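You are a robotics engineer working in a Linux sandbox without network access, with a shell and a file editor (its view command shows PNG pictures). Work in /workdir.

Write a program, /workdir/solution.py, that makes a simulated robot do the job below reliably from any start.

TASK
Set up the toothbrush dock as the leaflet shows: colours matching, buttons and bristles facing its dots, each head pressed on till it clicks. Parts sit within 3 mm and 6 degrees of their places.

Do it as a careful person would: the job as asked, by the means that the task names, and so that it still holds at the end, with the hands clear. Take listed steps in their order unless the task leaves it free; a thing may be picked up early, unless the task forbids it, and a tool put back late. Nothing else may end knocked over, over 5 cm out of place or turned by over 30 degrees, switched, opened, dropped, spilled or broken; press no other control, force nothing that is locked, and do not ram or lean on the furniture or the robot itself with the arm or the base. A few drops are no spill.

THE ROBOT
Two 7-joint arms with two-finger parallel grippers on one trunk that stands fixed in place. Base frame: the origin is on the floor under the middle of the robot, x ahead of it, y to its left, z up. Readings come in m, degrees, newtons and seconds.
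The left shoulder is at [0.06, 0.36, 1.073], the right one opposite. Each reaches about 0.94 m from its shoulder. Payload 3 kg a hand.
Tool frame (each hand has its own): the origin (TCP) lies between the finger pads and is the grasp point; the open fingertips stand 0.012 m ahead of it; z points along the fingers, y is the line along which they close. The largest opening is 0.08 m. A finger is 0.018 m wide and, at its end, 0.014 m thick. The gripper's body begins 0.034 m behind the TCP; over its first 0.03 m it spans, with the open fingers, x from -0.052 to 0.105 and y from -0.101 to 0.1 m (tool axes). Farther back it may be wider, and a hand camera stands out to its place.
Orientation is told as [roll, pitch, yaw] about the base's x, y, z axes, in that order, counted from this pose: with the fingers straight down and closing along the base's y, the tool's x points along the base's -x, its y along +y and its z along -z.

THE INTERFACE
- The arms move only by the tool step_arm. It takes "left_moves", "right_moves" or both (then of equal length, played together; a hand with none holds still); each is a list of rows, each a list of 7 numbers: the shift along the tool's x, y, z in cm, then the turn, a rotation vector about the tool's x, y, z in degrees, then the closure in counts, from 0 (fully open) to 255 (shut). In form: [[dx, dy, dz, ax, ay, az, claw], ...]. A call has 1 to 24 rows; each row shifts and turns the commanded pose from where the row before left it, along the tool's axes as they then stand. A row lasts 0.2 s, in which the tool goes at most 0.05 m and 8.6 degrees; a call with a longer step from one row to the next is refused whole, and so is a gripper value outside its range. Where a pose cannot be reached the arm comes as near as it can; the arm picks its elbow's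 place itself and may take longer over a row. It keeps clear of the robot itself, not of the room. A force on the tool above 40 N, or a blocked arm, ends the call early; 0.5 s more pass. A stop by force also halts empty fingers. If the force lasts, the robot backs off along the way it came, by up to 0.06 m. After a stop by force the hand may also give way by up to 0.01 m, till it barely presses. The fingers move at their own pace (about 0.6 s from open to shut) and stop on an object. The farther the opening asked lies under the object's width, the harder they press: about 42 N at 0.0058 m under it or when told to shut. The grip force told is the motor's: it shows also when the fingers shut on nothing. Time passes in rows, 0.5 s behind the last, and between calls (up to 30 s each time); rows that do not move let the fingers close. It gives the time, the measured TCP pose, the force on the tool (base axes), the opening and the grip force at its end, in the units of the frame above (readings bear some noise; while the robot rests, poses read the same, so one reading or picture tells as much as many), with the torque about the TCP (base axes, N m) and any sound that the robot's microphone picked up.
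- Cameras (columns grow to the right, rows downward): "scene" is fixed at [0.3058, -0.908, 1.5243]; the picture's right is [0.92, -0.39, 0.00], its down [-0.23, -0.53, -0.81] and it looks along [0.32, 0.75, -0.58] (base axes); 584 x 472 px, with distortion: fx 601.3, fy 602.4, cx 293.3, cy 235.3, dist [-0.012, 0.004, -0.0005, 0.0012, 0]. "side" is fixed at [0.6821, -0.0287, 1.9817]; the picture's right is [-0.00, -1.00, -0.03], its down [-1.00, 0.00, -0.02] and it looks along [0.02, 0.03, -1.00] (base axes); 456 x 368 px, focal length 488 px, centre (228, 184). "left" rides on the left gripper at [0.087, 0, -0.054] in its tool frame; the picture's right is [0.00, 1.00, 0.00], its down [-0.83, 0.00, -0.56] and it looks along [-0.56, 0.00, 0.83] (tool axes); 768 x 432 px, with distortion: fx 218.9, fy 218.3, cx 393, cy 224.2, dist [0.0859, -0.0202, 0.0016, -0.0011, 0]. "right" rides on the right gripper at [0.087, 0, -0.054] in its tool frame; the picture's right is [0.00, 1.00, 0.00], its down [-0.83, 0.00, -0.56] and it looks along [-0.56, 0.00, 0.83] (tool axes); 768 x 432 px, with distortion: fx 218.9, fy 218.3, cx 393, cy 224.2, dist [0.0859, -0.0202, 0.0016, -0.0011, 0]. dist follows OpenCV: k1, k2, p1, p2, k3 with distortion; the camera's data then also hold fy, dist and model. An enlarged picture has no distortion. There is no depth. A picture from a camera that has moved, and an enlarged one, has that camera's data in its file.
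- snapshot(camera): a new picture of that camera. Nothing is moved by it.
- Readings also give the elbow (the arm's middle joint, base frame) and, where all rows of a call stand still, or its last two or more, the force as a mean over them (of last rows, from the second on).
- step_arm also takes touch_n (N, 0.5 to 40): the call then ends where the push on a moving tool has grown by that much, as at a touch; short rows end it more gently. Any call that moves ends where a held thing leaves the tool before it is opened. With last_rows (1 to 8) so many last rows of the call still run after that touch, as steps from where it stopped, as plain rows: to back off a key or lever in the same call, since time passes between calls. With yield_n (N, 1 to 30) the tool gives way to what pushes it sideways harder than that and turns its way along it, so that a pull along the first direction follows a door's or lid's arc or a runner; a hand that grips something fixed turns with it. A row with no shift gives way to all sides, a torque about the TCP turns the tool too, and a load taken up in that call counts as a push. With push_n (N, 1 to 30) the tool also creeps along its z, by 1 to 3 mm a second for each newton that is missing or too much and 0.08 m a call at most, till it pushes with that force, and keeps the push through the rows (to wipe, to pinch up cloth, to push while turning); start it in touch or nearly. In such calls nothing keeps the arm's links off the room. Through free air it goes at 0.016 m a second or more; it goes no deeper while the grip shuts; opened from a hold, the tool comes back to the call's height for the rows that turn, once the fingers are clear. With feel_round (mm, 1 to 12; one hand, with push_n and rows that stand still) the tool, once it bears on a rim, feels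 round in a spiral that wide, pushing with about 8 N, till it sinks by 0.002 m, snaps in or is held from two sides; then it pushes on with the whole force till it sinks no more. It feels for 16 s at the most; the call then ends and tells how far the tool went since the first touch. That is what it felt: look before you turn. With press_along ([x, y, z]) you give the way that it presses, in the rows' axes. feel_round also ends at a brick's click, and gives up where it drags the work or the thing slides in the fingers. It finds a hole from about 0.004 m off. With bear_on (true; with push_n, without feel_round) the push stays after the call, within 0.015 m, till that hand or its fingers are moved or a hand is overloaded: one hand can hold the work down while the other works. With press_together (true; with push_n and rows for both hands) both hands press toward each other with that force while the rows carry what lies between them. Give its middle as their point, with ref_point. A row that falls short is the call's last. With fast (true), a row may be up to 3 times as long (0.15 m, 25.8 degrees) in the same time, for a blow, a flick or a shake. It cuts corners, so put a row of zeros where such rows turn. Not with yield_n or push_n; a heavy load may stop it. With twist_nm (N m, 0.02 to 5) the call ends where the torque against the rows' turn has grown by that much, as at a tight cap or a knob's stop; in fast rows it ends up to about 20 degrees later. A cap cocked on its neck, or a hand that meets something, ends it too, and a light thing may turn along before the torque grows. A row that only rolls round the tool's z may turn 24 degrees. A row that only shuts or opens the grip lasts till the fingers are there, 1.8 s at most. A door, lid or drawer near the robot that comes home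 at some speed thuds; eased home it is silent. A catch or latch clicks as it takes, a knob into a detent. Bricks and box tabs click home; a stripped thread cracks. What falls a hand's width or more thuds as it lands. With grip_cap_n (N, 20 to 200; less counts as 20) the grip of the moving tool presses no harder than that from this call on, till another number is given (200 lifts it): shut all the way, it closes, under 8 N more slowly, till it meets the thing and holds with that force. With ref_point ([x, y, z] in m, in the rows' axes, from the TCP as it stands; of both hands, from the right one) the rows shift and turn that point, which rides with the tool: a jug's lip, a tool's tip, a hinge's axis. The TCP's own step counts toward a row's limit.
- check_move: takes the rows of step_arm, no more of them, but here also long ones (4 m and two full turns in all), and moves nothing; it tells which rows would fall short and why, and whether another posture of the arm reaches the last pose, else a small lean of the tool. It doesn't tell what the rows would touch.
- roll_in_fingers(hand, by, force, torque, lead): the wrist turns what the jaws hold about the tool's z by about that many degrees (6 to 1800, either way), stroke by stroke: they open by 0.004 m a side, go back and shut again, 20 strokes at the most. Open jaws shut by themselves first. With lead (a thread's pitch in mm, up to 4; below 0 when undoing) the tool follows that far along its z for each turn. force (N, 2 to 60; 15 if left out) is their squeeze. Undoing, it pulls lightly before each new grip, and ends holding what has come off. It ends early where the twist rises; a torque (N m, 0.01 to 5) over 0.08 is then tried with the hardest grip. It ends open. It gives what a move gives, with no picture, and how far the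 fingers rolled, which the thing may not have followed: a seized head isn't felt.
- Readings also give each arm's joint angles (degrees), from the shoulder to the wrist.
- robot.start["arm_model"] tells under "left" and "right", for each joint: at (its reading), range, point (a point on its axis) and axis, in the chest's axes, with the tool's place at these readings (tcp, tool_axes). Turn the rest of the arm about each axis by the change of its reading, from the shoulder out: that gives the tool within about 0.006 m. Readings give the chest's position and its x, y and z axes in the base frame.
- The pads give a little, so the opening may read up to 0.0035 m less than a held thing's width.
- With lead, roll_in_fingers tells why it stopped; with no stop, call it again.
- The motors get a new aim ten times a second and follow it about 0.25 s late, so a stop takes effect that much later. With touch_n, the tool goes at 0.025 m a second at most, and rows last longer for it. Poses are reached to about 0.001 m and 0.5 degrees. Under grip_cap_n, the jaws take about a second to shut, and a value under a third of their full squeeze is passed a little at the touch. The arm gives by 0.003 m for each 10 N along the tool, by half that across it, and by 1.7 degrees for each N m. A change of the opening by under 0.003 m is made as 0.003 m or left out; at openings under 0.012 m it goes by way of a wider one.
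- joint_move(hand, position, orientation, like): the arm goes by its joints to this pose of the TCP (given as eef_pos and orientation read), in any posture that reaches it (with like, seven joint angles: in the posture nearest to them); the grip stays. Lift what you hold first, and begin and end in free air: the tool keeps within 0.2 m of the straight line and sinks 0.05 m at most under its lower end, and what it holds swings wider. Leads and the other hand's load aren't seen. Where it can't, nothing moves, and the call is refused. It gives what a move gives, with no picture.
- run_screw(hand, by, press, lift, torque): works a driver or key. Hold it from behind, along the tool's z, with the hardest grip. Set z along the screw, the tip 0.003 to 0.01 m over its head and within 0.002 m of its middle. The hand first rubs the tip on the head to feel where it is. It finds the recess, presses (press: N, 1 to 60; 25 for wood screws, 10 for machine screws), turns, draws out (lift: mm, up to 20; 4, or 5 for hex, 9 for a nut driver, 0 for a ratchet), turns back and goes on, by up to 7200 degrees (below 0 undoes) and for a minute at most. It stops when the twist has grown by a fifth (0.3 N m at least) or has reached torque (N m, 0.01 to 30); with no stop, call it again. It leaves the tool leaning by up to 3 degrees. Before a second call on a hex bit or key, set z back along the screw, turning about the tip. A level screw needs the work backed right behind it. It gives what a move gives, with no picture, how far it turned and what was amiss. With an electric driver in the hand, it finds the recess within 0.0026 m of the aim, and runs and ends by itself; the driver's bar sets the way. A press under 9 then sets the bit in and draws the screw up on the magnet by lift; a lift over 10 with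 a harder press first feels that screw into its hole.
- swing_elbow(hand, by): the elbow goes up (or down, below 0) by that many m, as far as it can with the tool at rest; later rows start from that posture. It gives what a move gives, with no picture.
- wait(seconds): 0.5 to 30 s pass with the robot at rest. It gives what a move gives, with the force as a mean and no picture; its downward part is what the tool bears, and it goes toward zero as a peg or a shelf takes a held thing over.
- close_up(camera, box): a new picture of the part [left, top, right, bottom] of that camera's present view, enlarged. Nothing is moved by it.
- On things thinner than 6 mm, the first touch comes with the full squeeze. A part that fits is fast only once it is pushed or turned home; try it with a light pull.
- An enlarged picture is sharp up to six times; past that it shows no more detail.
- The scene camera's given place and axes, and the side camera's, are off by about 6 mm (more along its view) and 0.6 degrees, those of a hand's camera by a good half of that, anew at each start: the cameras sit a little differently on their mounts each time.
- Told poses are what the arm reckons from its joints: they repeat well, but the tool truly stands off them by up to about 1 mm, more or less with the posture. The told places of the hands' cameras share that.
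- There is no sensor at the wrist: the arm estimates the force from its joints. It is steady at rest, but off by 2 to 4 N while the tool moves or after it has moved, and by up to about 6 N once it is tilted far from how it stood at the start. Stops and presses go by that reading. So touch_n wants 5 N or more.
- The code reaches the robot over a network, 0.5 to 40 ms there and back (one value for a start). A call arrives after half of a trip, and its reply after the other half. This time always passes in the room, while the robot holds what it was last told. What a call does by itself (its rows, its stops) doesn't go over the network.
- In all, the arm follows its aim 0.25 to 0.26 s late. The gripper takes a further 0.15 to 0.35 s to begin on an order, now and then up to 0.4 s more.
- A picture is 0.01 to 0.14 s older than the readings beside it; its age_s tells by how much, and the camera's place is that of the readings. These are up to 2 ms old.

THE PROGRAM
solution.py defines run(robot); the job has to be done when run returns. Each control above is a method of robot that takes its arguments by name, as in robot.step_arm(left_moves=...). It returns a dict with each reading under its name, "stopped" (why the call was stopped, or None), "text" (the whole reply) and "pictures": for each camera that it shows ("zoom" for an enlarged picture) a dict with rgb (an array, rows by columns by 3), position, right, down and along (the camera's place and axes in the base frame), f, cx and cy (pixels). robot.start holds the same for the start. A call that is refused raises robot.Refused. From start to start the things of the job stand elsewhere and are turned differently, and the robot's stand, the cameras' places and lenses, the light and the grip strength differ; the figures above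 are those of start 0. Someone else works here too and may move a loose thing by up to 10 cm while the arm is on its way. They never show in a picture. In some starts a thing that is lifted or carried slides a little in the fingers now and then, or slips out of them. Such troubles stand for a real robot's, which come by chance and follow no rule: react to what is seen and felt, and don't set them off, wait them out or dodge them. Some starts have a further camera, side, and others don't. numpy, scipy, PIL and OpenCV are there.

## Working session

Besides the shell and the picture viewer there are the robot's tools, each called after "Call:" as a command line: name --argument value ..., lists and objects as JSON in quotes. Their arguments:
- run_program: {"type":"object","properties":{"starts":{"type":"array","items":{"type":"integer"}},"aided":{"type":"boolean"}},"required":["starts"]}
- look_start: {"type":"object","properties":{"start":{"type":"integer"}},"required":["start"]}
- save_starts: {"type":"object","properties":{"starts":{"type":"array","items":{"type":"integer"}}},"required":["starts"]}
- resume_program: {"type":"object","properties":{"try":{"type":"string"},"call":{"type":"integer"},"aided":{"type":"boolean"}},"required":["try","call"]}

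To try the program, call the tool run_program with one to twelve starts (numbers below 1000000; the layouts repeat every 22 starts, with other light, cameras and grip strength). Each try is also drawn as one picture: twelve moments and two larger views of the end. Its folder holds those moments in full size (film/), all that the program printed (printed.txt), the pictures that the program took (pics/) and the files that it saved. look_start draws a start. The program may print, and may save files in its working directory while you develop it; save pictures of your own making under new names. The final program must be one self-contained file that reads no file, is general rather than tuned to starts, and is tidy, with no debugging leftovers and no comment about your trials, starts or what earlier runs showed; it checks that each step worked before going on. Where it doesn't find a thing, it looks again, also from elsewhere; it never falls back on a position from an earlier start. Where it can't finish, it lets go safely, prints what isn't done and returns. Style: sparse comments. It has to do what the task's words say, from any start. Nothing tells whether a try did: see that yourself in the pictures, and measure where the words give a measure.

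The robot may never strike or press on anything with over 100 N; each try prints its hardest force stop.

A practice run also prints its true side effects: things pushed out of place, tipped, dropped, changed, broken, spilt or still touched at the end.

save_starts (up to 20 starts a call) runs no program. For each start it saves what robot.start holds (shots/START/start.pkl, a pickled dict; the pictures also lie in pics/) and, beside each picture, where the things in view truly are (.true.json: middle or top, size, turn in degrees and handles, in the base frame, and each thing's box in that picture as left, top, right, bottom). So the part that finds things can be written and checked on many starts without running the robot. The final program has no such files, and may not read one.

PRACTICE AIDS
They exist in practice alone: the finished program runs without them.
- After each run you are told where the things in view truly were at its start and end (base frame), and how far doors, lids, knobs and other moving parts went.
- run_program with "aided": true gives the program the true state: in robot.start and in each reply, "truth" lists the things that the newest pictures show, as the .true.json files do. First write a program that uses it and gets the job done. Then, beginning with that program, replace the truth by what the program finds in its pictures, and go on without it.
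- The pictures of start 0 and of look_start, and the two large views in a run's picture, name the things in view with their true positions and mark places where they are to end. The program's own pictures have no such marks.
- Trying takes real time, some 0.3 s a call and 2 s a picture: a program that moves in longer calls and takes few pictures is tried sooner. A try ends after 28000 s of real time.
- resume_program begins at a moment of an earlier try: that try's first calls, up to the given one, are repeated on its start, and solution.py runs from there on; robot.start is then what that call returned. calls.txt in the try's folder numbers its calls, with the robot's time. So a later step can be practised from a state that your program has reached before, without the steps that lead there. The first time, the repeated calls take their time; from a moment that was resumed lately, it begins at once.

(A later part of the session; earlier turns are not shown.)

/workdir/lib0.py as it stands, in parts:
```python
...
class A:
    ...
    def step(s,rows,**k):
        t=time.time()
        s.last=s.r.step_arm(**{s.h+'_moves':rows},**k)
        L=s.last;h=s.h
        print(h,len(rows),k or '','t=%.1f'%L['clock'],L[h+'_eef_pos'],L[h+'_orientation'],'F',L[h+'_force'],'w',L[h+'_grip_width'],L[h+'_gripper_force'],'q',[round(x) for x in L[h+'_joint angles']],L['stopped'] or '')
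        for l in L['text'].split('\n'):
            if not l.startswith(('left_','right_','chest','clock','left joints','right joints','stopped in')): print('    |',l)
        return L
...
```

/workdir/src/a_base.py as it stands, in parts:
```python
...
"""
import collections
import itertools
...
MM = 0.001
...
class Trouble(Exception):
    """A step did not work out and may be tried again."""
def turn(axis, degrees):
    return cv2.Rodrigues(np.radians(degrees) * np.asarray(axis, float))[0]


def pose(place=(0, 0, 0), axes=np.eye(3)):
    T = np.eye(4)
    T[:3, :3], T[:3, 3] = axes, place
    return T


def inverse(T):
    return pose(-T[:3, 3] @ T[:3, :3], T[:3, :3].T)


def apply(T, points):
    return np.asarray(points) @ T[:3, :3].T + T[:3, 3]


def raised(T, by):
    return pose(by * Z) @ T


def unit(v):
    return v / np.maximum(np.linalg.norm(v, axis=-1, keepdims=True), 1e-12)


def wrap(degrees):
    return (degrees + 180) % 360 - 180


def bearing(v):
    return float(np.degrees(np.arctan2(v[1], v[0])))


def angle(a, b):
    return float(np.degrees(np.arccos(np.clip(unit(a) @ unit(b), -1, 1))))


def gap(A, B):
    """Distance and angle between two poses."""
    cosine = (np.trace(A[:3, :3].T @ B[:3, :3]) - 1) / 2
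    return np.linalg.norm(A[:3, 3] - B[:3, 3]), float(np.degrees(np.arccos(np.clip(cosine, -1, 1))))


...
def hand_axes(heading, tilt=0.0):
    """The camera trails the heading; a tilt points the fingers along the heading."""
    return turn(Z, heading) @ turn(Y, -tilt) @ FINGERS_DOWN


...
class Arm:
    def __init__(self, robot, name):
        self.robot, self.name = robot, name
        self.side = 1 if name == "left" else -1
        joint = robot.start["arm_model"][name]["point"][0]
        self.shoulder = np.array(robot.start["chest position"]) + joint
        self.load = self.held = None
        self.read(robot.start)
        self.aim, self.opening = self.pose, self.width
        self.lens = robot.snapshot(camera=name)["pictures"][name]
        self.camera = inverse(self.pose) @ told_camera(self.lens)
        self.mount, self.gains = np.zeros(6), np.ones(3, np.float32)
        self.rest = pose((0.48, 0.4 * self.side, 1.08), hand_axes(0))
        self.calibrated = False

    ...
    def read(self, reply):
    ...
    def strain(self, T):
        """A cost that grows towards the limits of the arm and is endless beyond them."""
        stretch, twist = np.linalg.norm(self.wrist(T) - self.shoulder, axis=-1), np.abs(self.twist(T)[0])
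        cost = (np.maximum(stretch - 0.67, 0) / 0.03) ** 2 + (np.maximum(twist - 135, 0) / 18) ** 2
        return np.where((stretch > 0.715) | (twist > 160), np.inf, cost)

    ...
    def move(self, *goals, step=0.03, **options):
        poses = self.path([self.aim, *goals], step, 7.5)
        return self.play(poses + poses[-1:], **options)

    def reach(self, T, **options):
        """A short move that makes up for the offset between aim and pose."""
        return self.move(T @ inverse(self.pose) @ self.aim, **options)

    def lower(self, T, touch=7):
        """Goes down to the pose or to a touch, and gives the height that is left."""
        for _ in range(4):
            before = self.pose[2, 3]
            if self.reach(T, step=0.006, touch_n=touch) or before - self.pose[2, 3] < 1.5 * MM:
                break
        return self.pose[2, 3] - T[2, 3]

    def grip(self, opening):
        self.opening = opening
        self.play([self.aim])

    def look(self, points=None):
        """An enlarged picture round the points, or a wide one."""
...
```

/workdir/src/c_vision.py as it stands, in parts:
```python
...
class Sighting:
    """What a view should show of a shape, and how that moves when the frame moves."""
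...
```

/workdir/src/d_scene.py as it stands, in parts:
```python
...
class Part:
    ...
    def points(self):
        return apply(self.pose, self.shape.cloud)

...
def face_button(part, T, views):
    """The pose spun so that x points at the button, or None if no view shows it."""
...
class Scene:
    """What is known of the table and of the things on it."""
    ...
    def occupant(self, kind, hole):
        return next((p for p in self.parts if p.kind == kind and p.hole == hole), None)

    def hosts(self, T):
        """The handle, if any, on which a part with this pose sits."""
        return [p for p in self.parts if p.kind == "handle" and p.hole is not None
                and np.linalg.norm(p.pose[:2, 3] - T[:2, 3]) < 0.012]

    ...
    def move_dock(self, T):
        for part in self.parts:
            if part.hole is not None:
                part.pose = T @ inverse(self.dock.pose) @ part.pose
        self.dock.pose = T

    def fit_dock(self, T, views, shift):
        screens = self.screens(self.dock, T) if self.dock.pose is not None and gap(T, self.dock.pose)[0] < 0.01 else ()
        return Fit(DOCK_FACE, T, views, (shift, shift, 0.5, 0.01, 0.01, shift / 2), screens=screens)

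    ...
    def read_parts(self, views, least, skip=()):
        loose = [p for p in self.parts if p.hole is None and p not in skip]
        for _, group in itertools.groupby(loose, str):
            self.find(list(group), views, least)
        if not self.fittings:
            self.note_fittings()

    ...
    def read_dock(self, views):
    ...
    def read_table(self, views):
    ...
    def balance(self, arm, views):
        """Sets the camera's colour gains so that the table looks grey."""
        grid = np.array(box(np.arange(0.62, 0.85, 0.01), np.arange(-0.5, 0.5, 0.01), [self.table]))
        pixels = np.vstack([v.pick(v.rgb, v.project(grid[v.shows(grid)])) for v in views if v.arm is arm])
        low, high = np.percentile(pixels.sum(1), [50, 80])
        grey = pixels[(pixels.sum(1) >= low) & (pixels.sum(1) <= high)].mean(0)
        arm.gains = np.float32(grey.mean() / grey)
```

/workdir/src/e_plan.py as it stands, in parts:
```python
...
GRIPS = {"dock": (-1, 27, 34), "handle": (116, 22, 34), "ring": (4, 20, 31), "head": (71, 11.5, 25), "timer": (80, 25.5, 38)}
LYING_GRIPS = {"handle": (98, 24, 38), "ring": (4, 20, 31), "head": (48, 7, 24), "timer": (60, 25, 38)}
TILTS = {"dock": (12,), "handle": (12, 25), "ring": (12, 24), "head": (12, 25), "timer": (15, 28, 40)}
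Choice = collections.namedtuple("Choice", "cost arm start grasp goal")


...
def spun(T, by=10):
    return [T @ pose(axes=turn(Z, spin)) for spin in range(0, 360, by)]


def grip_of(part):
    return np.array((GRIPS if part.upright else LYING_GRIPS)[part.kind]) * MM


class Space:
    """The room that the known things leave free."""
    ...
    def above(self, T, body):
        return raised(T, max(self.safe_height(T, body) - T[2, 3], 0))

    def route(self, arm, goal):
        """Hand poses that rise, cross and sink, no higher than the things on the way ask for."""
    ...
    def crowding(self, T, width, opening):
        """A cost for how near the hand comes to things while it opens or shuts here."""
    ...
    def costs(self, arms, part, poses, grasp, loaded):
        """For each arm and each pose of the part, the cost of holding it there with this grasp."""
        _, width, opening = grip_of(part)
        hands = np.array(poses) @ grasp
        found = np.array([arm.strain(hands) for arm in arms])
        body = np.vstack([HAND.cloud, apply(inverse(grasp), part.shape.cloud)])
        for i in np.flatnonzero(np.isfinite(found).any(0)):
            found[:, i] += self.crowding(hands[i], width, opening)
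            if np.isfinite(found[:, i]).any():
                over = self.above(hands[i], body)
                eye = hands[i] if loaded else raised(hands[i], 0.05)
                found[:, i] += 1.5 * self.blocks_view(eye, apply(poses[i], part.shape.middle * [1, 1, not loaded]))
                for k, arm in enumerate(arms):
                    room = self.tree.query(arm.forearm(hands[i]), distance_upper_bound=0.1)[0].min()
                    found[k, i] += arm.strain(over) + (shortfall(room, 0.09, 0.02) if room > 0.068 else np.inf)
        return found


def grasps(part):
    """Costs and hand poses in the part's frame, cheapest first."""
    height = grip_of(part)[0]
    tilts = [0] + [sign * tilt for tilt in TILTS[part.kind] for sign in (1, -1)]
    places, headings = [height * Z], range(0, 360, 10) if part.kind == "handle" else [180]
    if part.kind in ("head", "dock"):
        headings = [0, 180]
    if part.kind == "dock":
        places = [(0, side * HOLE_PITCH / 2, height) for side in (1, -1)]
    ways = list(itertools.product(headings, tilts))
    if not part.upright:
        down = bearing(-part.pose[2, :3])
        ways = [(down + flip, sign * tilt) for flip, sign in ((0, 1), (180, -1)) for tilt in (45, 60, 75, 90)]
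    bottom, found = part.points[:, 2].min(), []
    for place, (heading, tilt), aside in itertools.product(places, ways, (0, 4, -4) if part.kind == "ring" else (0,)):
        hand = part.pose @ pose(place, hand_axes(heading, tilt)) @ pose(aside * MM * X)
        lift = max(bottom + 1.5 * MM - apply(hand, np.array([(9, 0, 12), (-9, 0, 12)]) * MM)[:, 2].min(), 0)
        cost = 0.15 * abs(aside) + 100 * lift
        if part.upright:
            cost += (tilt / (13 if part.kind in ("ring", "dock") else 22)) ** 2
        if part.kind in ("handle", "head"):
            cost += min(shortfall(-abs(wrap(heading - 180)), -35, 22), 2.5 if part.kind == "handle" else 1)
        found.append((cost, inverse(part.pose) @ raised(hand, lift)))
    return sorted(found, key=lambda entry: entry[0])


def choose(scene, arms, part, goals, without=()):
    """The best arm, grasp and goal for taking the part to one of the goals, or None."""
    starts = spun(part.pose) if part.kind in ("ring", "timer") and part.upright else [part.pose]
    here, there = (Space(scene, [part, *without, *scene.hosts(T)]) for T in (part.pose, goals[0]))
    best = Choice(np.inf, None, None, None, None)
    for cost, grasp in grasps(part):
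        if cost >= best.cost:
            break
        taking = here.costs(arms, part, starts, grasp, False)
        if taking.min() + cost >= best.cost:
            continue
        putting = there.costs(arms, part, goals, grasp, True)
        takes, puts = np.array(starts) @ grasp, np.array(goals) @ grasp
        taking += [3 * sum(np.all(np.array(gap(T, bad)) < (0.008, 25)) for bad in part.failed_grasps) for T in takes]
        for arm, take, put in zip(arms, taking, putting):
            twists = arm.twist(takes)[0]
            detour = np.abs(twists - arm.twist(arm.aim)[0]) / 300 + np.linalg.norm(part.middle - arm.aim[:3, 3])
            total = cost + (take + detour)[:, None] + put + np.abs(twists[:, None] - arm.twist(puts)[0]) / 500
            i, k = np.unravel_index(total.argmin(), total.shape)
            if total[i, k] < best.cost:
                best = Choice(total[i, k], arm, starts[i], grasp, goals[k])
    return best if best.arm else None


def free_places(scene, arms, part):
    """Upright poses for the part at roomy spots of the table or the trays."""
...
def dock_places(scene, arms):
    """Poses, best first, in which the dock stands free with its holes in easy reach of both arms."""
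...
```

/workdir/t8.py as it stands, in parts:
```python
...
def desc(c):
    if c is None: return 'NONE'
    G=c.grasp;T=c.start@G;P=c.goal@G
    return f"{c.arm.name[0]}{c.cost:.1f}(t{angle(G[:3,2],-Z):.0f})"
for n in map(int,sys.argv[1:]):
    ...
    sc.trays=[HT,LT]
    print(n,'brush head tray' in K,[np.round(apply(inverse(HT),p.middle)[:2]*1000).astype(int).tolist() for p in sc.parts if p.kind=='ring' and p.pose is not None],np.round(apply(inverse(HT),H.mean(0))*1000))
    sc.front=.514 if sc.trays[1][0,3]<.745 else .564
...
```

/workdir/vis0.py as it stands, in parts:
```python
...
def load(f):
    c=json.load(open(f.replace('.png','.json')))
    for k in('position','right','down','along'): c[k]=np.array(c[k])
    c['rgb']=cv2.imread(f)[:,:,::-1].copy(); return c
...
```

```bash
cd /workdir; python3 - <<'E'
p='src/e_plan.py';s=open(p).read()
s=s.replace('''Choice = collections.namedtuple("Choice", "cost arm start grasp goal")
''','''Grasp = collections.namedtuple("Grasp", "cost hand width opening")
Choice = collections.namedtuple("Choice", "cost arm start grasp goal")
''')
s=s.replace('''def grip_of(part):
    return np.array((GRIPS if part.upright else LYING_GRIPS)[part.kind]) * MM


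''','')
s=s.replace('''        _, width, opening = grip_of(part)
        hands = np.array(poses) @ grasp
''','''        hands = np.array(poses) @ grasp.hand
''').replace("apply(inverse(grasp), part.shape.cloud)","apply(inverse(grasp.hand), part.shape.cloud)").replace("self.crowding(hands[i], width, opening)","self.crowding(hands[i], grasp.width, grasp.opening)")
s=s.replace('''    """Costs and hand poses in the part's frame, cheapest first."""
    height = grip_of(part)[0]
''','''    """The ways to hold the part, with the hand's pose in its frame, cheapest first."""
    height, width, opening = np.array((GRIPS if part.upright else LYING_GRIPS)[part.kind]) * MM
''')
s=s.replace('''        found.append((cost, inverse(part.pose) @ raised(hand, lift)))
    return sorted(found, key=lambda entry: entry[0])
''','''        found.append(Grasp(cost, inverse(part.pose) @ raised(hand, lift), width, opening))
    if part.kind != "dock":
        found += [grasp._replace(cost=grasp.cost + 1.5, opening=width + 5.5 * MM) for grasp in found]
    return sorted(found, key=lambda grasp: grasp.cost)
''')
s=s.replace('''    for cost, grasp in grasps(part):
        if cost >= best.cost:''','''    for grasp in grasps(part):
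        if grasp.cost >= best.cost:''').replace("taking.min() + cost >=","taking.min() + grasp.cost >=").replace("np.array(starts) @ grasp, np.array(goals) @ grasp","np.array(starts) @ grasp.hand, np.array(goals) @ grasp.hand").replace("total = cost + (take","total = grasp.cost + (take")
open(p,'w').write(s)
s=open('t8.py').read()
s=s.replace("G=c.grasp;","G=c.grasp.hand;").replace('''(t{angle(G[:3,2],-Z):.0f})"''','''(t{angle(G[:3,2],-Z):.0f} o{c.grasp.opening*1000:.0f})"''').replace("    print(n,'brush head tray'","    0 and print(n,'brush head tray'")
open('t8.py','w').write(s)
E
cat > src/f_job.py <<'E'


STEPS = ([("handle", hole) for hole in range(4)] + [(kind, hole) for kind in ("ring", "head") for hole in (3, 2, 1, 0)]
         + [("timer", 4)])
# Heights over the seat in millimetres: of the last look, and below which the part has gone in.
ENTRIES = {"handle": (26, 3), "timer": (26, 3), "ring": (11.5, 2.5), "head": (25, 18)}
# The hands' x, y, heading and tilt for each round of looking over the table.
SURVEYS = [[(0.66, 0.4, 0, -15), (0.66, 0.2, 0, -15), (0.62, 0, 0, -15),
            (0.62, -0.05, 0, -15), (0.66, -0.3, 0, -15), (0.66, -0.56, 0, -15)],
           [(0.7, 0.3, 0, -30), (0.68, 0.08, -100, -20), (0.68, -0.12, 100, -20), (0.7, -0.42, 0, -30)],
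           [(0.56, 0.3, 0, 0), (0.66, 0.1, -160, -10), (0.66, -0.2, 160, -10), (0.56, -0.42, 0, 0)]]


class Job:
    def __init__(self, robot):
        self.arms = [Arm(robot, "left"), Arm(robot, "right")]
        self.scene = Scene()

    @property
    def holder(self):
        return next((arm for arm in self.arms if arm.load), None)

    def follow(self, arm, goal):
        if not arm.move(*Space(self.scene, [arm.load]).route(arm, goal)):
            raise Trouble(f"the {arm.name} hand was stopped on its way")
        if np.any(np.array(gap(arm.pose, goal)) > (0.004, 1.5)):
            arm.aim = arm.pose
            arm.move(goal)
        if np.any(np.array(gap(arm.pose, goal)) > (0.015, 5)):
            arm.aim = arm.pose
            raise Trouble(f"the {arm.name} hand does not get there")

    def park(self, arm):
        if gap(arm.aim, arm.rest)[0] > 0.01:
            self.follow(arm, arm.rest)

    def travel(self, arm, goal):
        for other in self.arms:
            if other is not arm:
                self.park(other)
        self.follow(arm, goal)

    def hover(self, arm, T):
        self.travel(arm, Space(self.scene, [arm.load]).above(T, arm.body))

    def view_from(self, arm, T, points=None):
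        """Looks from there, or from as near as the arm gets with ease."""
        for _ in range(20):
            if arm.strain(T) > 0.6:
                T = pose(0.01 * unit((arm.shoulder - T[:3, 3]) * (1, 1, 0))) @ T
        self.hover(arm, T)
        return arm.look(points)

    def look_round(self, places):
        views = []
        for x, y, heading, tilt in places:
            arm = self.arms[int(y < 0)]
            if arm.load is None and arm.opening < 0.08:
                self.hover(arm, raised(arm.aim, max(1.0 - arm.aim[2, 3], 0)))
                arm.grip(0.08)
            views.append(self.view_from(arm, pose((x, y, 1.07), hand_axes(heading, tilt))))
        return views

    def calibrate(self, arm):
        dock, views = self.scene.dock.pose, []
        place = (min(dock[0, 3] - 0.07, 0.66), dock[1, 3] + 0.04 * arm.side, dock[2, 3] + 0.18)
        for heading, tilt in ((0, -20), (0, 25), (-120 * arm.side, 0), (45 * arm.side, 0)):
            views.append(self.view_from(arm, pose(place, hand_axes(heading, tilt)), self.scene.dock.points))
        for spread in ((5, 5, 4, 0.5, 0.5, 1.5), (1, 1, 1, 0.3, 0.3, 0.5)):
            fits = [Fit(DOCK_FACE, dock, [view], spread) for view in views]
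            dock, misfit = calibrate(arm, fits, dock)
        if misfit > 0.8 or min(fit.support for fit in fits) < 0.45:
            arm.mount = np.zeros(6)
            raise Trouble("the views of the dock do not agree")
        self.scene.dock.pose, arm.table = dock, dock[2, 3] - DOCK_HEIGHT

    def survey(self):
        """Finds all things anew, from further places as long as some are missing."""
        scene, views = self.scene, []
        carried = [arm.load for arm in self.arms]
        for places, least in zip(SURVEYS, (0.48, 0.44, 0.36)):
            views += self.look_round(places)
            for arm in self.arms:
                scene.balance(arm, views)
            try:
                scene.read_dock(views)
                for arm in self.arms[::-1]:
                    if arm.table is None:
                        self.calibrate(arm)
                scene.table = np.mean([arm.table for arm in self.arms])
                scene.dock.pose[2, 3] = scene.table + DOCK_HEIGHT
                scene.read_table(views)
            except Trouble:
                if places is SURVEYS[-1]:
                    raise
                continue
            scene.read_parts(views, least, carried)
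            if all(part.pose is not None for part in scene.parts):
                return

    def locate(self, arm, part):
        """Takes a close look at a part that should lie below the hand."""
        view = arm.look(part.points)
        if part.kind == "dock":
            fit = self.scene.fit_dock(part.pose, [view], 3)
        else:
            fit = self.scene.fit(part, part.pose, [view], 2.5, 0.7)
        if fit.quality < 0.45:
            part.not_at.append(part.middle)
            raise Trouble(f"the {part} is not where it was")
        part.pose, part.front_known = fit.pose, fit.front_known or part.kind == "dock"

    def pick(self, part, goals):
        """Takes the part in a way that suits one of the goals and gives that choice, or None if there is no way."""
        for looks in range(6):
            choice = choose(self.scene, self.arms, part, goals)
            if choice is None:
                return None
            arm, take = choice.arm, choice.start @ choice.grasp.hand
            offset = gap(raised(take, arm.aim[2, 3] - take[2, 3]), arm.aim)
            if looks and np.all(np.array(offset) < (0.012, 25)) and (part.front_known or not part.upright):
                break
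            self.hover(arm, take)
            arm.grip(choice.grasp.opening)
            self.locate(arm, part)
            if not part.front_known and part.upright:
                part.pose = part.pose @ pose(axes=turn(Z, 110))
        else:
            raise Trouble(f"no clear view of the {part}")
        part.pose = choice.start
        if arm.opening != choice.grasp.opening:
            arm.grip(choice.grasp.opening)
        arm.reach(raised(take, arm.pose[2, 3] - take[2, 3]))
        arm.lower(raised(take, 0.012))
        if arm.lower(take) < 2.5 * MM:
            arm.grip(0)
            if -4.5 * MM < arm.width - choice.grasp.width < 3 * MM:
                arm.load, arm.held, part.hole = part, inverse(arm.pose) @ part.pose, None
                arm.held[1, 3] -= apply(arm.held, choice.grasp.hand[:3, 3])[1]
                arm.move(raised(arm.aim, 0.024), step=0.008)
                return choice
            arm.grip(choice.grasp.opening)
        part.failed_grasps.append(take)
        raise Trouble(f"the {part} was not gripped")

    def fit_load(self, arm, view):
        """Finds how the part sits in the fingers, also after it has slid."""
        part, T = arm.load, view.hand @ arm.held
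        screens = self.scene.screens(part, T)
        best = Fit(part.shape, T, [view], (1.2, 0.4, 1, 0.5, 1.5, 2), part.hue, view.hand, screens)
        if best.quality < 0.72:
            for slide, pivot in itertools.product((0, 5, 10, 16, 23, -5), (0, 9, -9)):
                guess = pose(-slide * MM * T[:3, 2]) @ view.hand @ pose(axes=turn(Y, pivot)) @ arm.held
                fit = Fit(part.shape, guess, [view], (2.5, 0.6, 2.5, 1, 4, 5), part.hue, view.hand, screens)
                if fit.quality > best.quality + 0.03:
                    best = fit
        if best.quality < 0.35:
            raise Trouble(f"the {part} cannot be made out in the fingers")
        spun_right = face_button(part, best.pose, [view]) if part.kind == "handle" else None
        if spun_right is not None and gap(spun_right, best.pose)[1] > 5:
            best = Fit(part.shape, spun_right, [view], (0.5, 0.3, 0.5, 0.2, 0.2, 3), part.hue, None, screens)
        arm.held, part.pose = inverse(view.hand) @ best.pose, best.pose

    def fit_seat(self, kind, hole, views):
        scene = self.scene
        if kind in SEAT_HEIGHTS:
            handle = scene.occupant("handle", hole)
            top = handle.pose @ pose(0.12 * Z)
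            fit = Fit(handle.shape, handle.pose, views, (1.5, 1.5, 0.7, 0.4, 0.4, 2), handle.hue, top, scene.screens(handle, top))
            if fit.quality < 0.4:
                raise Trouble(f"the {handle} is not where it was")
            handle.pose = fit.pose
        else:
            fit = scene.fit_dock(scene.dock.pose, views, 1.5)
            if fit.support < 0.45:
                raise Trouble("the dock is not where it was")
            scene.move_dock(fit.pose)

    def press(self, arm):
        """Pushes the held head down in small steps until it clicks."""
        unloaded, start = arm.force[2], arm.pose[2, 3]
        while arm.force[2] - unloaded < 32 and start - arm.aim[2, 3] < 0.055:
            went = arm.move(raised(arm.aim, -2.5 * MM))
            if "snap" in arm.heard or "click" in arm.heard:
                return True
            if not went:
                break
        return False

    def release(self, arm, opening):
        arm.move(arm.pose)
        arm.load = None
        arm.grip(opening)
        self.hover(arm, arm.aim)

    def insert(self, arm, hole, choice):
        scene, part = self.scene, arm.load
        look_at, inside = np.array(ENTRIES[part.kind]) * MM
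        spin = inverse(scene.seat(part.kind, hole)) @ choice.goal
        spin[:3, 3] = 0

        def target(height):
            return raised(scene.seat(part.kind, hole) @ spin, height) @ inverse(arm.held)

        def line_up(views):
            around = apply(scene.seat(part.kind, hole), box((-0.04, 0.04), (-0.04, 0.04), (-0.04, 0.03)))
            views.append(arm.look(np.vstack([part.points, around])))
            self.fit_load(arm, views[-1])
            self.fit_seat(part.kind, hole, views)
            room = Space(scene, [part, *scene.hosts(part.pose)]).crowding(target(0), arm.width, arm.width + 3 * MM)
            if np.isinf(room + arm.strain(target(0))):
                raise Trouble(f"the {part} sits badly in the fingers")

        views = []
        self.hover(arm, target(0))
        line_up(views)
        arm.reach(target(arm.pose[2, 3] - target(0)[2, 3]))
        for shift in ((0, 0), (0, 0), (1, 0), (-1, 0), (0, 1), (0, -1), (2, 0), (-2, 0)):
            if arm.lower(target(look_at)) > 3 * MM:
                raise Trouble(f"the {part} met something on its way down")
            line_up(views[:1])
            aside = pose(np.r_[1.2 * MM * arm.pose[:2, :2] @ shift, 0])
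            arm.reach(aside @ target(look_at - 1.5 * MM))
            left = arm.lower(aside @ target(0.012 if part.kind == "head" else 0), 6) + 0.012 * (part.kind == "head")
            if left < inside and (part.kind != "head" or self.press(arm)):
                break
            arm.move(raised(arm.pose, max(target(look_at)[2, 3] - arm.pose[2, 3], 0)), step=0.006)
        else:
            raise Trouble(f"the {part} does not go in")
        part.hole, seat = hole, scene.seat(part.kind, hole)
        part.pose = seat
        self.release(arm, choice.grasp.opening)
        part.pose = seat
        self.verify(arm, part)

    def verify(self, arm, part):
        """Looks whether a part that was let go sits as it should."""
        scene, hole = self.scene, part.hole
        view = arm.look(np.vstack([part.points, apply(part.pose, box((-0.04, 0.04), (-0.04, 0.04), (-0.03, 0.03)))]))
        self.fit_seat(part.kind, hole, [view])
        seat = scene.seat(part.kind, hole)
        fits = [scene.fit(part, raised(seat, up * MM), [view], 0.7, 1) for up in (0, 8)]
        fit = max(fits, key=lambda f: f.quality + 0.05 * (f is fits[0]))
        turned_by = abs(wrap(bearing(fit.pose[:3, 0]) - bearing(seat[:3, 0]))) if part.kind == "handle" and fit.front_known else 0
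        part.pose = fit.pose
        if fit.quality < 0.35 or gap(fit.pose, seat)[0] > 2.8 * MM or turned_by > 3.5:
            part.hole = None
            raise Trouble(f"the {part} does not sit right")

    def put_down(self, arm, goals):
        """Stands the held part on the best of these poses."""
        part = arm.load
        grasp = Grasp(0, inverse(arm.held), arm.width, arm.width + 0.014)
        costs = Space(self.scene, [part]).costs([arm], part, goals, grasp, True)[0] + np.arange(len(goals)) / 30
        goal = goals[costs.argmin()]
        if np.isinf(costs.min()):
            goal = pose((*goal[:2, 3], goal[2, 3] + part.pose[2, 3] - part.points[:, 2].min()), part.pose[:3, :3])
        self.hover(arm, goal @ grasp.hand)
        if part.kind != "dock":
            with contextlib.suppress(Trouble):
                self.fit_load(arm, arm.look(part.points))
        target = goal @ inverse(arm.held)
        arm.reach(raised(target, arm.pose[2, 3] - target[2, 3]))
        arm.lower(raised(target, 0.006))
        if arm.lower(raised(target, -0.0015), 9 if part.kind == "dock" else 5) > 0.008:
            raise Trouble(f"something is in the way of the {part}")
        self.release(arm, grasp.opening if part.kind != "dock" else GRIPS["dock"][2] * MM)
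        part.pose = goal
        self.locate(arm, part)

    def set_aside(self, part):
        goals = free_places(self.scene, self.arms, part)
        choice = self.pick(part, goals)
        if choice:
            self.put_down(choice.arm, [choice.goal] + goals)
        return choice

    def make_way(self, part, goals):
        """Stands the part up where both arms reach it, or else moves a neighbour off."""
        scene = self.scene
        near = [p for p in scene.parts if p is not part and p.hole is None and p.pose is not None]
        near = sorted(near, key=lambda p: np.linalg.norm(p.middle - part.middle))[:4]
        for group in [*itertools.combinations(near, 1), *itertools.combinations(near, 2)] if part.upright else ():
            if choose(scene, self.arms, part, goals, group) and self.set_aside(group[0]):
                return
        if not any(self.set_aside(p) for p in [part, *near[:1]]):
            raise Trouble(f"there is no way to take the {part}")

    def place_dock(self):
        scene = self.scene
        goals = dock_places(scene, self.arms)
        if not goals or any(np.all(np.array(gap(scene.dock.pose, T)) < (0.015, 10)) for T in goals[:5]):
            return
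        choice = self.pick(scene.dock, goals[:1]) or self.pick(scene.dock, goals)
        if choice:
            self.put_down(choice.arm, [choice.goal])

    def install(self, kind, hole):
        scene = self.scene
        for _ in range(4):
            parts = [p for p in scene.parts if p.kind == kind and p.hole is None and p.pose is not None
                     and (p.colour is None or p.colour == scene.colours[hole])]
            if not parts:
                raise Trouble(f"a {kind} is missing")
            seat = scene.seat(kind, hole)
            goals = spun(seat) if kind in ("ring", "timer") else [seat]
            for part in sorted(parts, key=lambda p: (not p.upright, np.linalg.norm(p.middle - seat[:3, 3]))):
                choice = self.pick(part, goals) if part.front_known or part.upright else None
                if choice:
                    return self.insert(choice.arm, hole, choice)
            self.make_way(part, goals)
        raise Trouble(f"no {kind} can be brought to its place")

    def empty_hands(self):
        arm = self.holder
        if arm and arm.load.kind == "dock":
            self.put_down(arm, dock_places(self.scene, self.arms))
        elif arm:
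            self.put_down(arm, free_places(self.scene, self.arms, arm.load))

    def persist(self, step, *arguments):
        """Runs a step; after trouble it looks over the table again and repeats the step."""
        for attempt in range(7):
            try:
                if attempt:
                    if self.holder is None or self.holder.load.kind != "dock":
                        self.survey()
                    self.empty_hands()
                return step(*arguments)
            except Trouble as trouble:
                print(f"Trouble: {trouble}.")
        raise Trouble("giving up")

    def undone(self):
        return [(kind, hole) for kind, hole in STEPS if not self.scene.occupant(kind, hole)]

    def work(self):
        for arm in self.arms:
            x, y, z = arm.aim[:3, 3]
            arm.move(pose((x, np.clip(y, -0.45, 0.45), z), arm.aim[:3, :3]))
        self.persist(self.survey)
        self.persist(self.place_dock)
        for kind, hole in STEPS:
            self.persist(self.install, kind, hole)

    def withdraw(self):
        with contextlib.suppress(Trouble):
            self.empty_hands()
        for arm in self.arms:
            with contextlib.suppress(Trouble):
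                self.park(arm)


def run(robot):
    job = Job(robot)
    with contextlib.suppress(Trouble):
        job.work()
    job.withdraw()
    missing = ", ".join(f"{kind} at hole {hole + 1}" for kind, hole in job.undone())
    print(f"Not done: {missing}." if missing else "The dock is set up.")
E
sed -i 's/^import collections$/import collections\nimport contextlib/; s/self.calibrated = False/self.table = None/' src/a_base.py
cat > dev.py <<'E'


# ---- dev harness
import time, pickle, traceback, json
LOG = open("log.txt", "w", buffering=1)
STATE = dict(n=0, job=None, truth={}, calls=0, pics=0, views=[])
def log(*a): print(f"[{STATE['calls']}]", *a, file=LOG)
def fm(T): return f"{np.round(T[:3,3]*1000,1).tolist()} h{bearing(T[:3,0]):.1f} t{angle(T[:3,2],Z):.1f}"
class Spy:
    def __init__(s, r): s.r = r; s.start = r.start; s.Refused = r.Refused
    def __getattr__(s, k):
        def f(**kw):
            rep = getattr(s.r, k)(**kw); STATE['calls'] += 1
            if k in ('close_up', 'snapshot'): STATE['pics'] += 1
            if rep.get('stopped') or 'heard' in rep['text'] or 'short' in rep['text']:
                log('   REPLY', k, {a: b for a, b in kw.items() if 'moves' not in a}, rep.get('stopped'), '|', ' '.join(l for l in rep['text'].splitlines() if 'heard' in l or 'short' in l)[:200])
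            STATE['last'] = rep
            return rep
        return f
def wrapm(cls, name, before=None, after=None):
    o = getattr(cls, name)
    def f(self, *a, **k):
        if before: before(self, *a, **k)
        r = o(self, *a, **k)
        if after: after(self, r, *a, **k)
        return r
    setattr(cls, name, f)
FITS = []
def _fit(self, r, *a, **k): FITS.append(self)
wrapm(Fit, '__init__', after=_fit)
def _look(self, v, *a, **k):
    v.n = STATE['calls']; STATE['view'] = v; FITS.clear()
    STATE['views'].append(dict(n=v.n, arm=self.name, png=cv2.imencode('.jpg', np.uint8(v.rgb)[:, :, ::-1], [1, 96])[1], f=v.focal, c=v.centre, told=v.told, hand=v.hand, opening=v.opening, mount=self.mount.copy(), gains=self.gains.copy(),
        held=None if self.load is None else (str(self.load), self.held.copy()), things=[(str(p), p.pose.copy(), p.hole) for p in [STATE['job'].scene.dock, *STATE['job'].scene.parts] if p.pose is not None]))
wrapm(Arm, 'look', after=_look)
def snap(tag, items):
    v = STATE['view']; im = np.uint8(v.rgb[:, :, ::-1]).copy()
    for sh, T in items:
        s = Sighting(v, sh, T, T, ())
        for p in s.pixels[:s.count:2]: cv2.circle(im, (int(p[0] * 16), int(p[1] * 16)), 14, (0, 0, 255), -1, cv2.LINE_AA, 4)
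    cv2.imwrite(f"v{v.n:04d}_{tag}.jpg", im)
def qs(n=99): return ' '.join(f"{f.support:.2f}/{f.colour:.2f}" for f in (FITS if len(FITS) <= n else [FITS[0], max(FITS, key=lambda f: f.quality)]))
def _survey(self, r):
    sc = self.scene; log('SURVEY table', round(sc.table, 4), 'front', round(sc.front, 3), 'dock', fm(sc.dock.pose), 'fixtures', len(sc.fixtures), [np.round(a.mount * [1e3, 1e3, 1e3, 1, 1, 1], 2).tolist() for a in self.arms])
    for p in sc.parts: log('   ', p, p.hole, None if p.pose is None else fm(p.pose), p.front_known)
wrapm(Job, 'survey', after=_survey)
wrapm(Job, 'calibrate', after=lambda s, r, a: log('calib', a.name, round(a.table, 4), qs()))
_ch = choose
def choose(scene, arms, part, goals, without=()):
    t = time.time(); c = _ch(scene, arms, part, goals, without)
    log('  choose', part, None if c is None else f"{c.arm.name} cost {c.cost:.1f} open {c.grasp.opening*1000:.0f} tilt {angle(c.grasp.hand[:3,2],-Z):.0f} in-part {bearing(-c.grasp.hand[:3,0]):.0f} take h{bearing(-(c.start@c.grasp.hand)[:3,0]):.0f} put h{bearing(-(c.goal@c.grasp.hand)[:3,0]):.0f}", [str(w) for w in without] or '', f"{time.time()-t:.1f}s")
    return c
def _wrap_try(cls, name, fin):
    o = getattr(cls, name)
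    def f(self, *a, **k):
        try: return o(self, *a, **k)
        finally: fin(self, *a, **k)
    setattr(cls, name, f)
def _b(self, arm, part): STATE['was'] = part.pose.copy()
wrapm(Job, 'locate', before=_b)
def _loc(self, arm, part):
    log('  locate', part, qs(), fm(part.pose), 'moved', np.round((part.pose - STATE['was'])[:3, 3] * 1000, 1), round(gap(part.pose, STATE['was'])[1], 1), part.front_known); snap('locate', [(part.shape, part.pose)])
_wrap_try(Job, 'locate', _loc)
def _b2(self, arm, view): STATE['held'] = arm.held.copy()
wrapm(Job, 'fit_load', before=_b2)
def _fl(self, arm, view):
    D = arm.held @ inverse(STATE['held'])
    log('  in hand', arm.load, qs(3), 'w', round(arm.width * 1000, 1), 'change', np.round(D[:3, 3] * 1000, 1), np.round(Rotation.from_matrix(D[:3, :3]).as_rotvec(degrees=True), 1)); FITS.clear(); snap('held', [(arm.load.shape, arm.load.pose)])
_wrap_try(Job, 'fit_load', _fl)
def _b3(self, kind, hole, views): STATE['seat'] = self.scene.seat(kind, hole)
wrapm(Job, 'fit_seat', before=_b3)
def _fs(self, kind, hole, views):
    S = self.scene.seat(kind, hole); a = self.holder
    log('  seat', qs(), 'moved', np.round((S - STATE['seat'])[:3, 3] * 1000, 1), 'foot off', np.round((a.load.pose - S)[:3, 3] * 1000, 1) if a else '', f"{angle(a.load.pose[:3,2],Z):.1f}" if a else ''); FITS.clear()
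    h = self.scene.occupant('handle', hole)
    if a: snap('held', [(a.load.shape, a.load.pose), (h.shape, h.pose) if kind in SEAT_HEIGHTS else (DOCK_FACE, self.scene.dock.pose)])
_wrap_try(Job, 'fit_seat', _fs)
def _b4(self, arm, part): STATE['hole'] = part.hole
wrapm(Job, 'verify', before=_b4)
def _v(self, arm, part):
    S = self.scene.seat(part.kind, STATE['hole']); log('  VERIFY', part, qs(), np.round((part.pose - S)[:3, 3] * 1000, 1), f"yaw {wrap(bearing(part.pose[:3,0]) - bearing(S[:3,0])):.1f} tilt {angle(part.pose[:3,2],Z):.1f}", part.hole); snap('verify', [(part.shape, part.pose)])
_wrap_try(Job, 'verify', _v)
wrapm(Arm, 'lower', after=lambda s, r, T, touch=7: log('  lower', np.round((s.pose - T)[:3, 3] * 1000, 1), f"{gap(s.pose,T)[1]:.1f}", 'F', s.force))
wrapm(Arm, 'grip', after=lambda s, r, o: log('  grip', round(o * 1000), '->', round(s.width * 1000, 1)))
wrapm(Job, 'install', before=lambda s, k, h: log('INSTALL', k, h, 'clock', STATE['last'].get('clock')))
wrapm(Job, 'follow', after=lambda s, r, a, g: (gap(a.pose, g)[0] > .002 or gap(a.pose, g)[1] > .8) and log('  follow off', a.name, np.round((a.pose - g)[:3, 3] * 1000, 1), round(gap(a.pose, g)[1], 1)))
def _p(self, r, arm): log('  press', r, 'F', arm.force, 'foot', np.round((arm.load.pose - STATE['seat'])[:3, 3] * 1000, 1), 'w', round(arm.width * 1000, 1))
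wrapm(Job, 'press', after=_p)
wrapm(Job, '__init__', after=lambda s, r, robot: STATE.update(job=s))
_ti = Trouble.__init__
def _tr(self, *a): _ti(self, *a); log('TROUBLE', *a)
Trouble.__init__ = _tr
_run = run
def run(robot):
    t = time.time()
    try: _run(Spy(robot))
    except Exception:
        log(traceback.format_exc()); print(traceback.format_exc()[-900:])
    pickle.dump(STATE['views'], open('views.pkl', 'wb'))
    print('calls', STATE['calls'], 'pics', STATE['pics'], 'real', round(time.time() - t), 'cpu', round(time.process_time()))
E
cat > mk.sh <<'E'
#!/bin/bash
cd /workdir; cat src/[a-z]_*.py > solution.py
[ "$1" = dev ] && cat dev.py >> solution.py
python3 -c "import solution" && wc -l solution.py
E
chmod +x mk.sh; ./mk.sh dev; python3 t8.py 13 3 8 19
```

```text
1469 solution.py
13 dock [ 0.68 -0.09] -30 r1.1(t0 o34) | ha0:l2.8(t12 o34) ha1:r3.8(t12 o34) ha2:l3.7(t0 o34) ha3:l4.8(t0 o34) ri3:r1.8(t0 o31) ri2:r2.5(t0 o31) ri1:r5.5(t0 o26) ri0:r1.3(t0 o31) he3:r1.2(t12 o25) he2:r1.3(t0 o25) he1:r1.0(t0 o25) he0:r1.1(t12 o25) ti4:l1.7(t15 o38) 5s
3 dock [0.65 0.02] 0 l0.8(t0 o34) | ha0:l2.3(t0 o34) ha1:l3.4(t12 o34) ha2:l1.8(t12 o34) ha3:l3.7(t12 o34) ri3:r1.5(t0 o31) ri2:r2.5(t0 o31) ri1:r10.2(t24 o26) ri0:r4.0(t12 o31) he3:r1.1(t0 o25) he2:r1.0(t0 o25) he1:r0.8(t0 o25) he0:r0.9(t0 o25) ti4:l1.6(t15 o38) 8s
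8 dock [0.62 0.  ] 0 r0.6(t0 o34) | ha0:l2.3(t0 o34) ha1:l3.4(t12 o34) ha2:l1.5(t12 o34) ha3:l2.9(t12 o34) ri3:NONE[without blue ring: NONE][without head: r1.7(t0 o31)][stage r1.3(t12 o25) [ 0.59 -0.19]] ri2:r2.4(t0 o31) ri1:r2.6(t0 o31) ri0:r3.8(t0 o31) he3:r1.1(t0 o25) he2:r1.2(t0 o25) he1:r0.8(t0 o25) he0:r0.8(t0 o25) ti4:l1.6(t15 o38) 11s
19 dock [0.67 0.02] 0 l1.0(t0 o34) | ha0:l2.3(t0 o34) ha1:l3.4(t12 o34) ha2:l1.9(t12 o34) ha3:l3.0(t12 o34) ri3:r1.4(t0 o31) ri2:r2.5(t0 o31) ri1:NONE[without head: r8.2(t0 o31)][stage r1.5(t0 o25) [ 0.66 -0.29]] ri0:r5.6(t12 o31) he3:r1.2(t0 o25) he2:r1.2(t0 o25) he1:r0.8(t0 o25) he0:r0.9(t0 o25) ti4:l1.7(t15 o38) 9s
```

```bash
cd /workdir; python3 - <<'E'
s=open('dev.py').read()
s=s.replace("            STATE['last'] = rep\n","""            STATE['last'] = rep
            if k == 'close_up':
                for t in rep.get('truth') or []:
                    key = (t['name'], *t['centre'], t['yaw'], t['tilt'])
                    if key not in STATE['truth']:
                        STATE['truth'][key] = 1
                        if STATE['pics'] > 16: log('      truth', t['name'], t['centre'], 'h', wrap(t['yaw'] - 90), 'tilt', t['tilt'], 'foot', t['foot_top_z'][0])
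""")
open('dev.py','w').write(s)
E
./mk.sh dev
```

```text
1475 solution.py
```

Call:
run_program --starts '[0,6]' --aided true

```text
start 0: the program ran to its end; ended at 34 s after 18 calls; force stops 0; side effects: none; picture: runs/012_start0/film.png
truly, at the start (base frame, m): toothbrush dock middle [0.784, 0.01, 0.755], turned -137.0 degrees; blue toothbrush handle middle [0.793, 0.382, 0.82], turned -77.0 degrees; blue marker ring middle [0.724, -0.294, 0.75], turned 139.0 degrees; pink toothbrush handle middle [0.688, 0.292, 0.82], turned -142.0 degrees; pink marker ring middle [0.747, -0.434, 0.744], turned 116.0 degrees; green toothbrush handle middle [0.771, 0.275, 0.82], turned -92.0 degrees; green marker ring middle [0.705, -0.218, 0.75], turned -90.0 degrees; orange toothbrush handle middle [0.71, 0.399, 0.82], turned -52.0 degrees; orange marker ring middle [0.65, -0.355, 0.75], turned -144.0 degrees; sand timer middle [0.865, 0.312, 0.791], turned -102.0 degrees; brush head middle [0.823, -0.218, 0.792], turned -110.0 degrees; brush head middle [0.823, -0.267, 0.792], turned -75.0 degrees; brush head middle [0.823, -0.315, 0.792], turned -55.0 degrees; brush head middle [0.823, -0.362, 0.792], turned -100.0 degrees; handle tray middle [0.782, 0.329, 0.753], turned -102.0 degrees
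truly, at the end (base frame, m): toothbrush dock middle [0.784, 0.01, 0.755], turned -137.0 degrees; blue toothbrush handle middle [0.793, 0.382, 0.82], turned -77.0 degrees; blue marker ring middle [0.724, -0.294, 0.75], turned 139.0 degrees; pink toothbrush handle middle [0.688, 0.292, 0.82], turned -142.0 degrees; pink marker ring middle [0.747, -0.434, 0.744], turned 116.0 degrees; green toothbrush handle middle [0.771, 0.275, 0.82], turned -92.0 degrees; green marker ring middle [0.705, -0.218, 0.75], turned -90.0 degrees; orange toothbrush handle middle [0.71, 0.399, 0.82], turned -52.0 degrees; orange marker ring middle [0.65, -0.355, 0.75], turned -144.0 degrees; sand timer middle [0.865, 0.312, 0.791], turned -102.0 degrees; brush head middle [0.823, -0.218, 0.792], turned -110.0 degrees; brush head middle [0.823, -0.267, 0.792], turned -75.0 degrees; brush head middle [0.823, -0.315, 0.792], turned -55.0 degrees; brush head middle [0.823, -0.362, 0.792], turned -100.0 degrees; small yellow t-shirt middle [0.975, -0.538, 0.776], its own corners (two of the hem, then the upper outer ends) [[0.951, -0.587, 0.745], [0.959, -0.518, 0.745], [0.944, -0.454, 0.745], [1.017, -0.583, 0.745]], the middle of its top edge [0.994, -0.478, 0.78], 19% lying open; small washing tub middle [0.965, -0.53, 0.785], turned -90.0 degrees
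y", line 1399, in f
    r = o(self, *a, **k)
  File "solution.py", line 1091, in survey
    views += self.look_round(places)
             ~~~~~~~~~~~~~~~^^^^^^^^
  File "solution.py", line 1070, in look_round
    views.append(self.view_from(arm, pose((x, y, 1.07), hand_axes(heading, tilt))))
                 ~~~~~~~~~~~~~~^^^^^^^^^^^^^^^^^^^^^^^^^^^^^^^^^^^^^^^^^^^^^^^^^^^
  File "solution.py", line 1061, in view_from
    return arm.look(points)
           ~~~~~~~~^^^^^^^^
  File "solution.py", line 1399, in f
    r = o(self, *a, **k)
  File "solution.py", line 204, in look
    return View(self, self.robot.close_up(camera=self.name, box=frame)["pictures"]["zoom"])
                      ~~~~~~~~~~~~~~~~~~~^^^^^^^^^^^^^^^^^^^^^^^^^^^^^
  File "solution.py", line 1389, in f
    key = (t['name'], *t['centre'], t['yaw'], t['tilt'])
                                    ~^^^^^^^
KeyError: 'yaw'

calls 18 pics 8 real 31 cpu 1

start 6: the program ran to its end; ended at 32 s after 18 calls; force stops 0; side effects: none; picture: runs/012_start6/film.png
truly, at the start (base frame, m): toothbrush dock middle [0.737, 0.02, 0.755], turned -33.0 degrees; blue toothbrush handle middle [0.752, 0.377, 0.82], turned -79.0 degrees; blue marker ring middle [0.628, -0.323, 0.75], turned -13.0 degrees; pink toothbrush handle middle [0.643, 0.291, 0.82], turned -144.0 degrees; pink marker ring middle [0.653, -0.425, 0.744], turned -148.0 degrees; green toothbrush handle middle [0.726, 0.27, 0.82], turned -94.0 degrees; green marker ring middle [0.655, -0.218, 0.75], turned -90.0 degrees; orange toothbrush handle middle [0.669, 0.397, 0.82], turned -54.0 degrees; orange marker ring middle [0.692, -0.332, 0.75], turned -117.0 degrees; sand timer middle [0.821, 0.304, 0.791], turned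 -104.0 degrees; brush head middle [0.773, -0.218, 0.792], turned -110.0 degrees; brush head middle [0.773, -0.267, 0.792], turned -75.0 degrees; brush head middle [0.773, -0.315, 0.792], turned -55.0 degrees; brush head middle [0.773, -0.362, 0.792], turned -100.0 degrees; brush head tray middle [0.715, -0.29, 0.753], turned -90.0 degrees; handle tray middle [0.739, 0.324, 0.753], turned -104.0 degrees
truly, at the end (base frame, m): toothbrush dock middle [0.737, 0.02, 0.755], turned -33.0 degrees; blue toothbrush handle middle [0.752, 0.377, 0.82], turned -79.0 degrees; blue marker ring middle [0.628, -0.323, 0.75], turned -13.0 degrees; pink toothbrush handle middle [0.643, 0.291, 0.82], turned -144.0 degrees; pink marker ring middle [0.653, -0.425, 0.744], turned -148.0 degrees; green toothbrush handle middle [0.726, 0.27, 0.82], turned -94.0 degrees; green marker ring middle [0.655, -0.218, 0.75], turned -90.0 degrees; orange toothbrush handle middle [0.669, 0.397, 0.82], turned -54.0 degrees; orange marker ring middle [0.692, -0.332, 0.75], turned -117.0 degrees; sand timer middle [0.821, 0.304, 0.791], turned -104.0 degrees; brush head middle [0.773, -0.218, 0.792], turned -110.0 degrees; brush head middle [0.773, -0.267, 0.792], turned -75.0 degrees; brush head middle [0.773, -0.315, 0.792], turned -55.0 degrees; brush head middle [0.773, -0.362, 0.792], turned -100.0 degrees; small yellow t-shirt middle [0.925, -0.538, 0.776], its own corners (two of the hem, then the upper outer ends) [[0.901, -0.587, 0.745], [0.909, -0.518, 0.745], [0.894, -0.454, 0.745], [0.967, -0.583, 0.745]], the middle of its top edge [0.944, -0.478, 0.78], 19% lying open; small washing tub middle [0.915, -0.53, 0.785], turned -90.0 degrees
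y", line 1399, in f
    r = o(self, *a, **k)
  File "solution.py", line 1091, in survey
    views += self.look_round(places)
             ~~~~~~~~~~~~~~~^^^^^^^^
  File "solution.py", line 1070, in look_round
    views.append(self.view_from(arm, pose((x, y, 1.07), hand_axes(heading, tilt))))
                 ~~~~~~~~~~~~~~^^^^^^^^^^^^^^^^^^^^^^^^^^^^^^^^^^^^^^^^^^^^^^^^^^^
  File "solution.py", line 1061, in view_from
    return arm.look(points)
           ~~~~~~~~^^^^^^^^
  File "solution.py", line 1399, in f
    r = o(self, *a, **k)
  File "solution.py", line 204, in look
    return View(self, self.robot.close_up(camera=self.name, box=frame)["pictures"]["zoom"])
                      ~~~~~~~~~~~~~~~~~~~^^^^^^^^^^^^^^^^^^^^^^^^^^^^^
  File "solution.py", line 1389, in f
    key = (t['name'], *t['centre'], t['yaw'], t['tilt'])
                                    ~^^^^^^^
KeyError: 'yaw'

calls 18 pics 8 real 29 cpu 1
```

```bash
cd /workdir; sed -i "s/for t in rep.get('truth') or \[\]:/for t in [t for t in rep.get('truth') or [] if 'yaw' in t]:/; s/print(traceback.format_exc()\[-900:\])/print(traceback.format_exc()[-300:])/" dev.py; ./mk.sh dev
```

```text
1475 solution.py
```

Call:
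run_program --starts '[0]' --aided true

```text
start 0: the program ran to its end; ended at 818 s after 382 calls; force stops 0; side effects: tb ring orange is still touched; picture: runs/013_start0/film.png
truly, at the start (base frame, m): toothbrush dock middle [0.784, 0.01, 0.755], turned -137.0 degrees; blue toothbrush handle middle [0.793, 0.382, 0.82], turned -77.0 degrees; blue marker ring middle [0.724, -0.294, 0.75], turned 139.0 degrees; pink toothbrush handle middle [0.688, 0.292, 0.82], turned -142.0 degrees; pink marker ring middle [0.747, -0.434, 0.744], turned 116.0 degrees; green toothbrush handle middle [0.771, 0.275, 0.82], turned -92.0 degrees; green marker ring middle [0.705, -0.218, 0.75], turned -90.0 degrees; orange toothbrush handle middle [0.71, 0.399, 0.82], turned -52.0 degrees; orange marker ring middle [0.65, -0.355, 0.75], turned -144.0 degrees; sand timer middle [0.865, 0.312, 0.791], turned -102.0 degrees; brush head middle [0.823, -0.218, 0.792], turned -110.0 degrees; brush head middle [0.823, -0.267, 0.792], turned -75.0 degrees; brush head middle [0.823, -0.315, 0.792], turned -55.0 degrees; brush head middle [0.823, -0.362, 0.792], turned -100.0 degrees; handle tray middle [0.782, 0.329, 0.753], turned -102.0 degrees
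truly, at the end (base frame, m): toothbrush dock middle [0.676, 0.02, 0.755], turned 89.0 degrees; blue toothbrush handle middle [0.669, -0.076, 0.822], turned 89.0 degrees; blue marker ring middle [0.724, -0.294, 0.75], turned 139.0 degrees; pink toothbrush handle middle [0.669, -0.028, 0.822], turned 83.0 degrees; pink marker ring middle [0.747, -0.434, 0.744], turned 116.0 degrees; green toothbrush handle middle [0.67, 0.021, 0.822], turned -171.0 degrees; green marker ring middle [0.705, -0.218, 0.75], turned -90.0 degrees; orange toothbrush handle middle [0.67, 0.068, 0.822], turned 91.0 degrees; orange marker ring middle [0.481, -0.399, 1.072], turned -144.0 degrees; sand timer middle [0.865, 0.312, 0.791], turned -102.0 degrees; brush head middle [0.823, -0.218, 0.792], turned -110.0 degrees; brush head middle [0.823, -0.267, 0.792], turned -75.0 degrees; brush head middle [0.823, -0.315, 0.792], turned -55.0 degrees; brush head middle [0.823, -0.362, 0.792], turned -100.0 degrees
Trouble: something is in the way of the dock.
Trouble: the dock is not where it was.
Trouble: the green handle does not sit right.
Trouble: the orange ring does not go in.
Trouble: the right hand does not get there.
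Trouble: the right hand does not get there.
Trouble: the right hand does not get there.
Trouble: the right hand does not get there.
Trouble: the right hand does not get there.
Trouble: the right hand does not get there.
Not done: ring at hole 4, ring at hole 3, ring at hole 2, ring at hole 1, head at hole 4, head at hole 3, head at hole 2, head at hole 1, timer at hole 5.
calls 382 pics 100 real 1108 cpu 125
```

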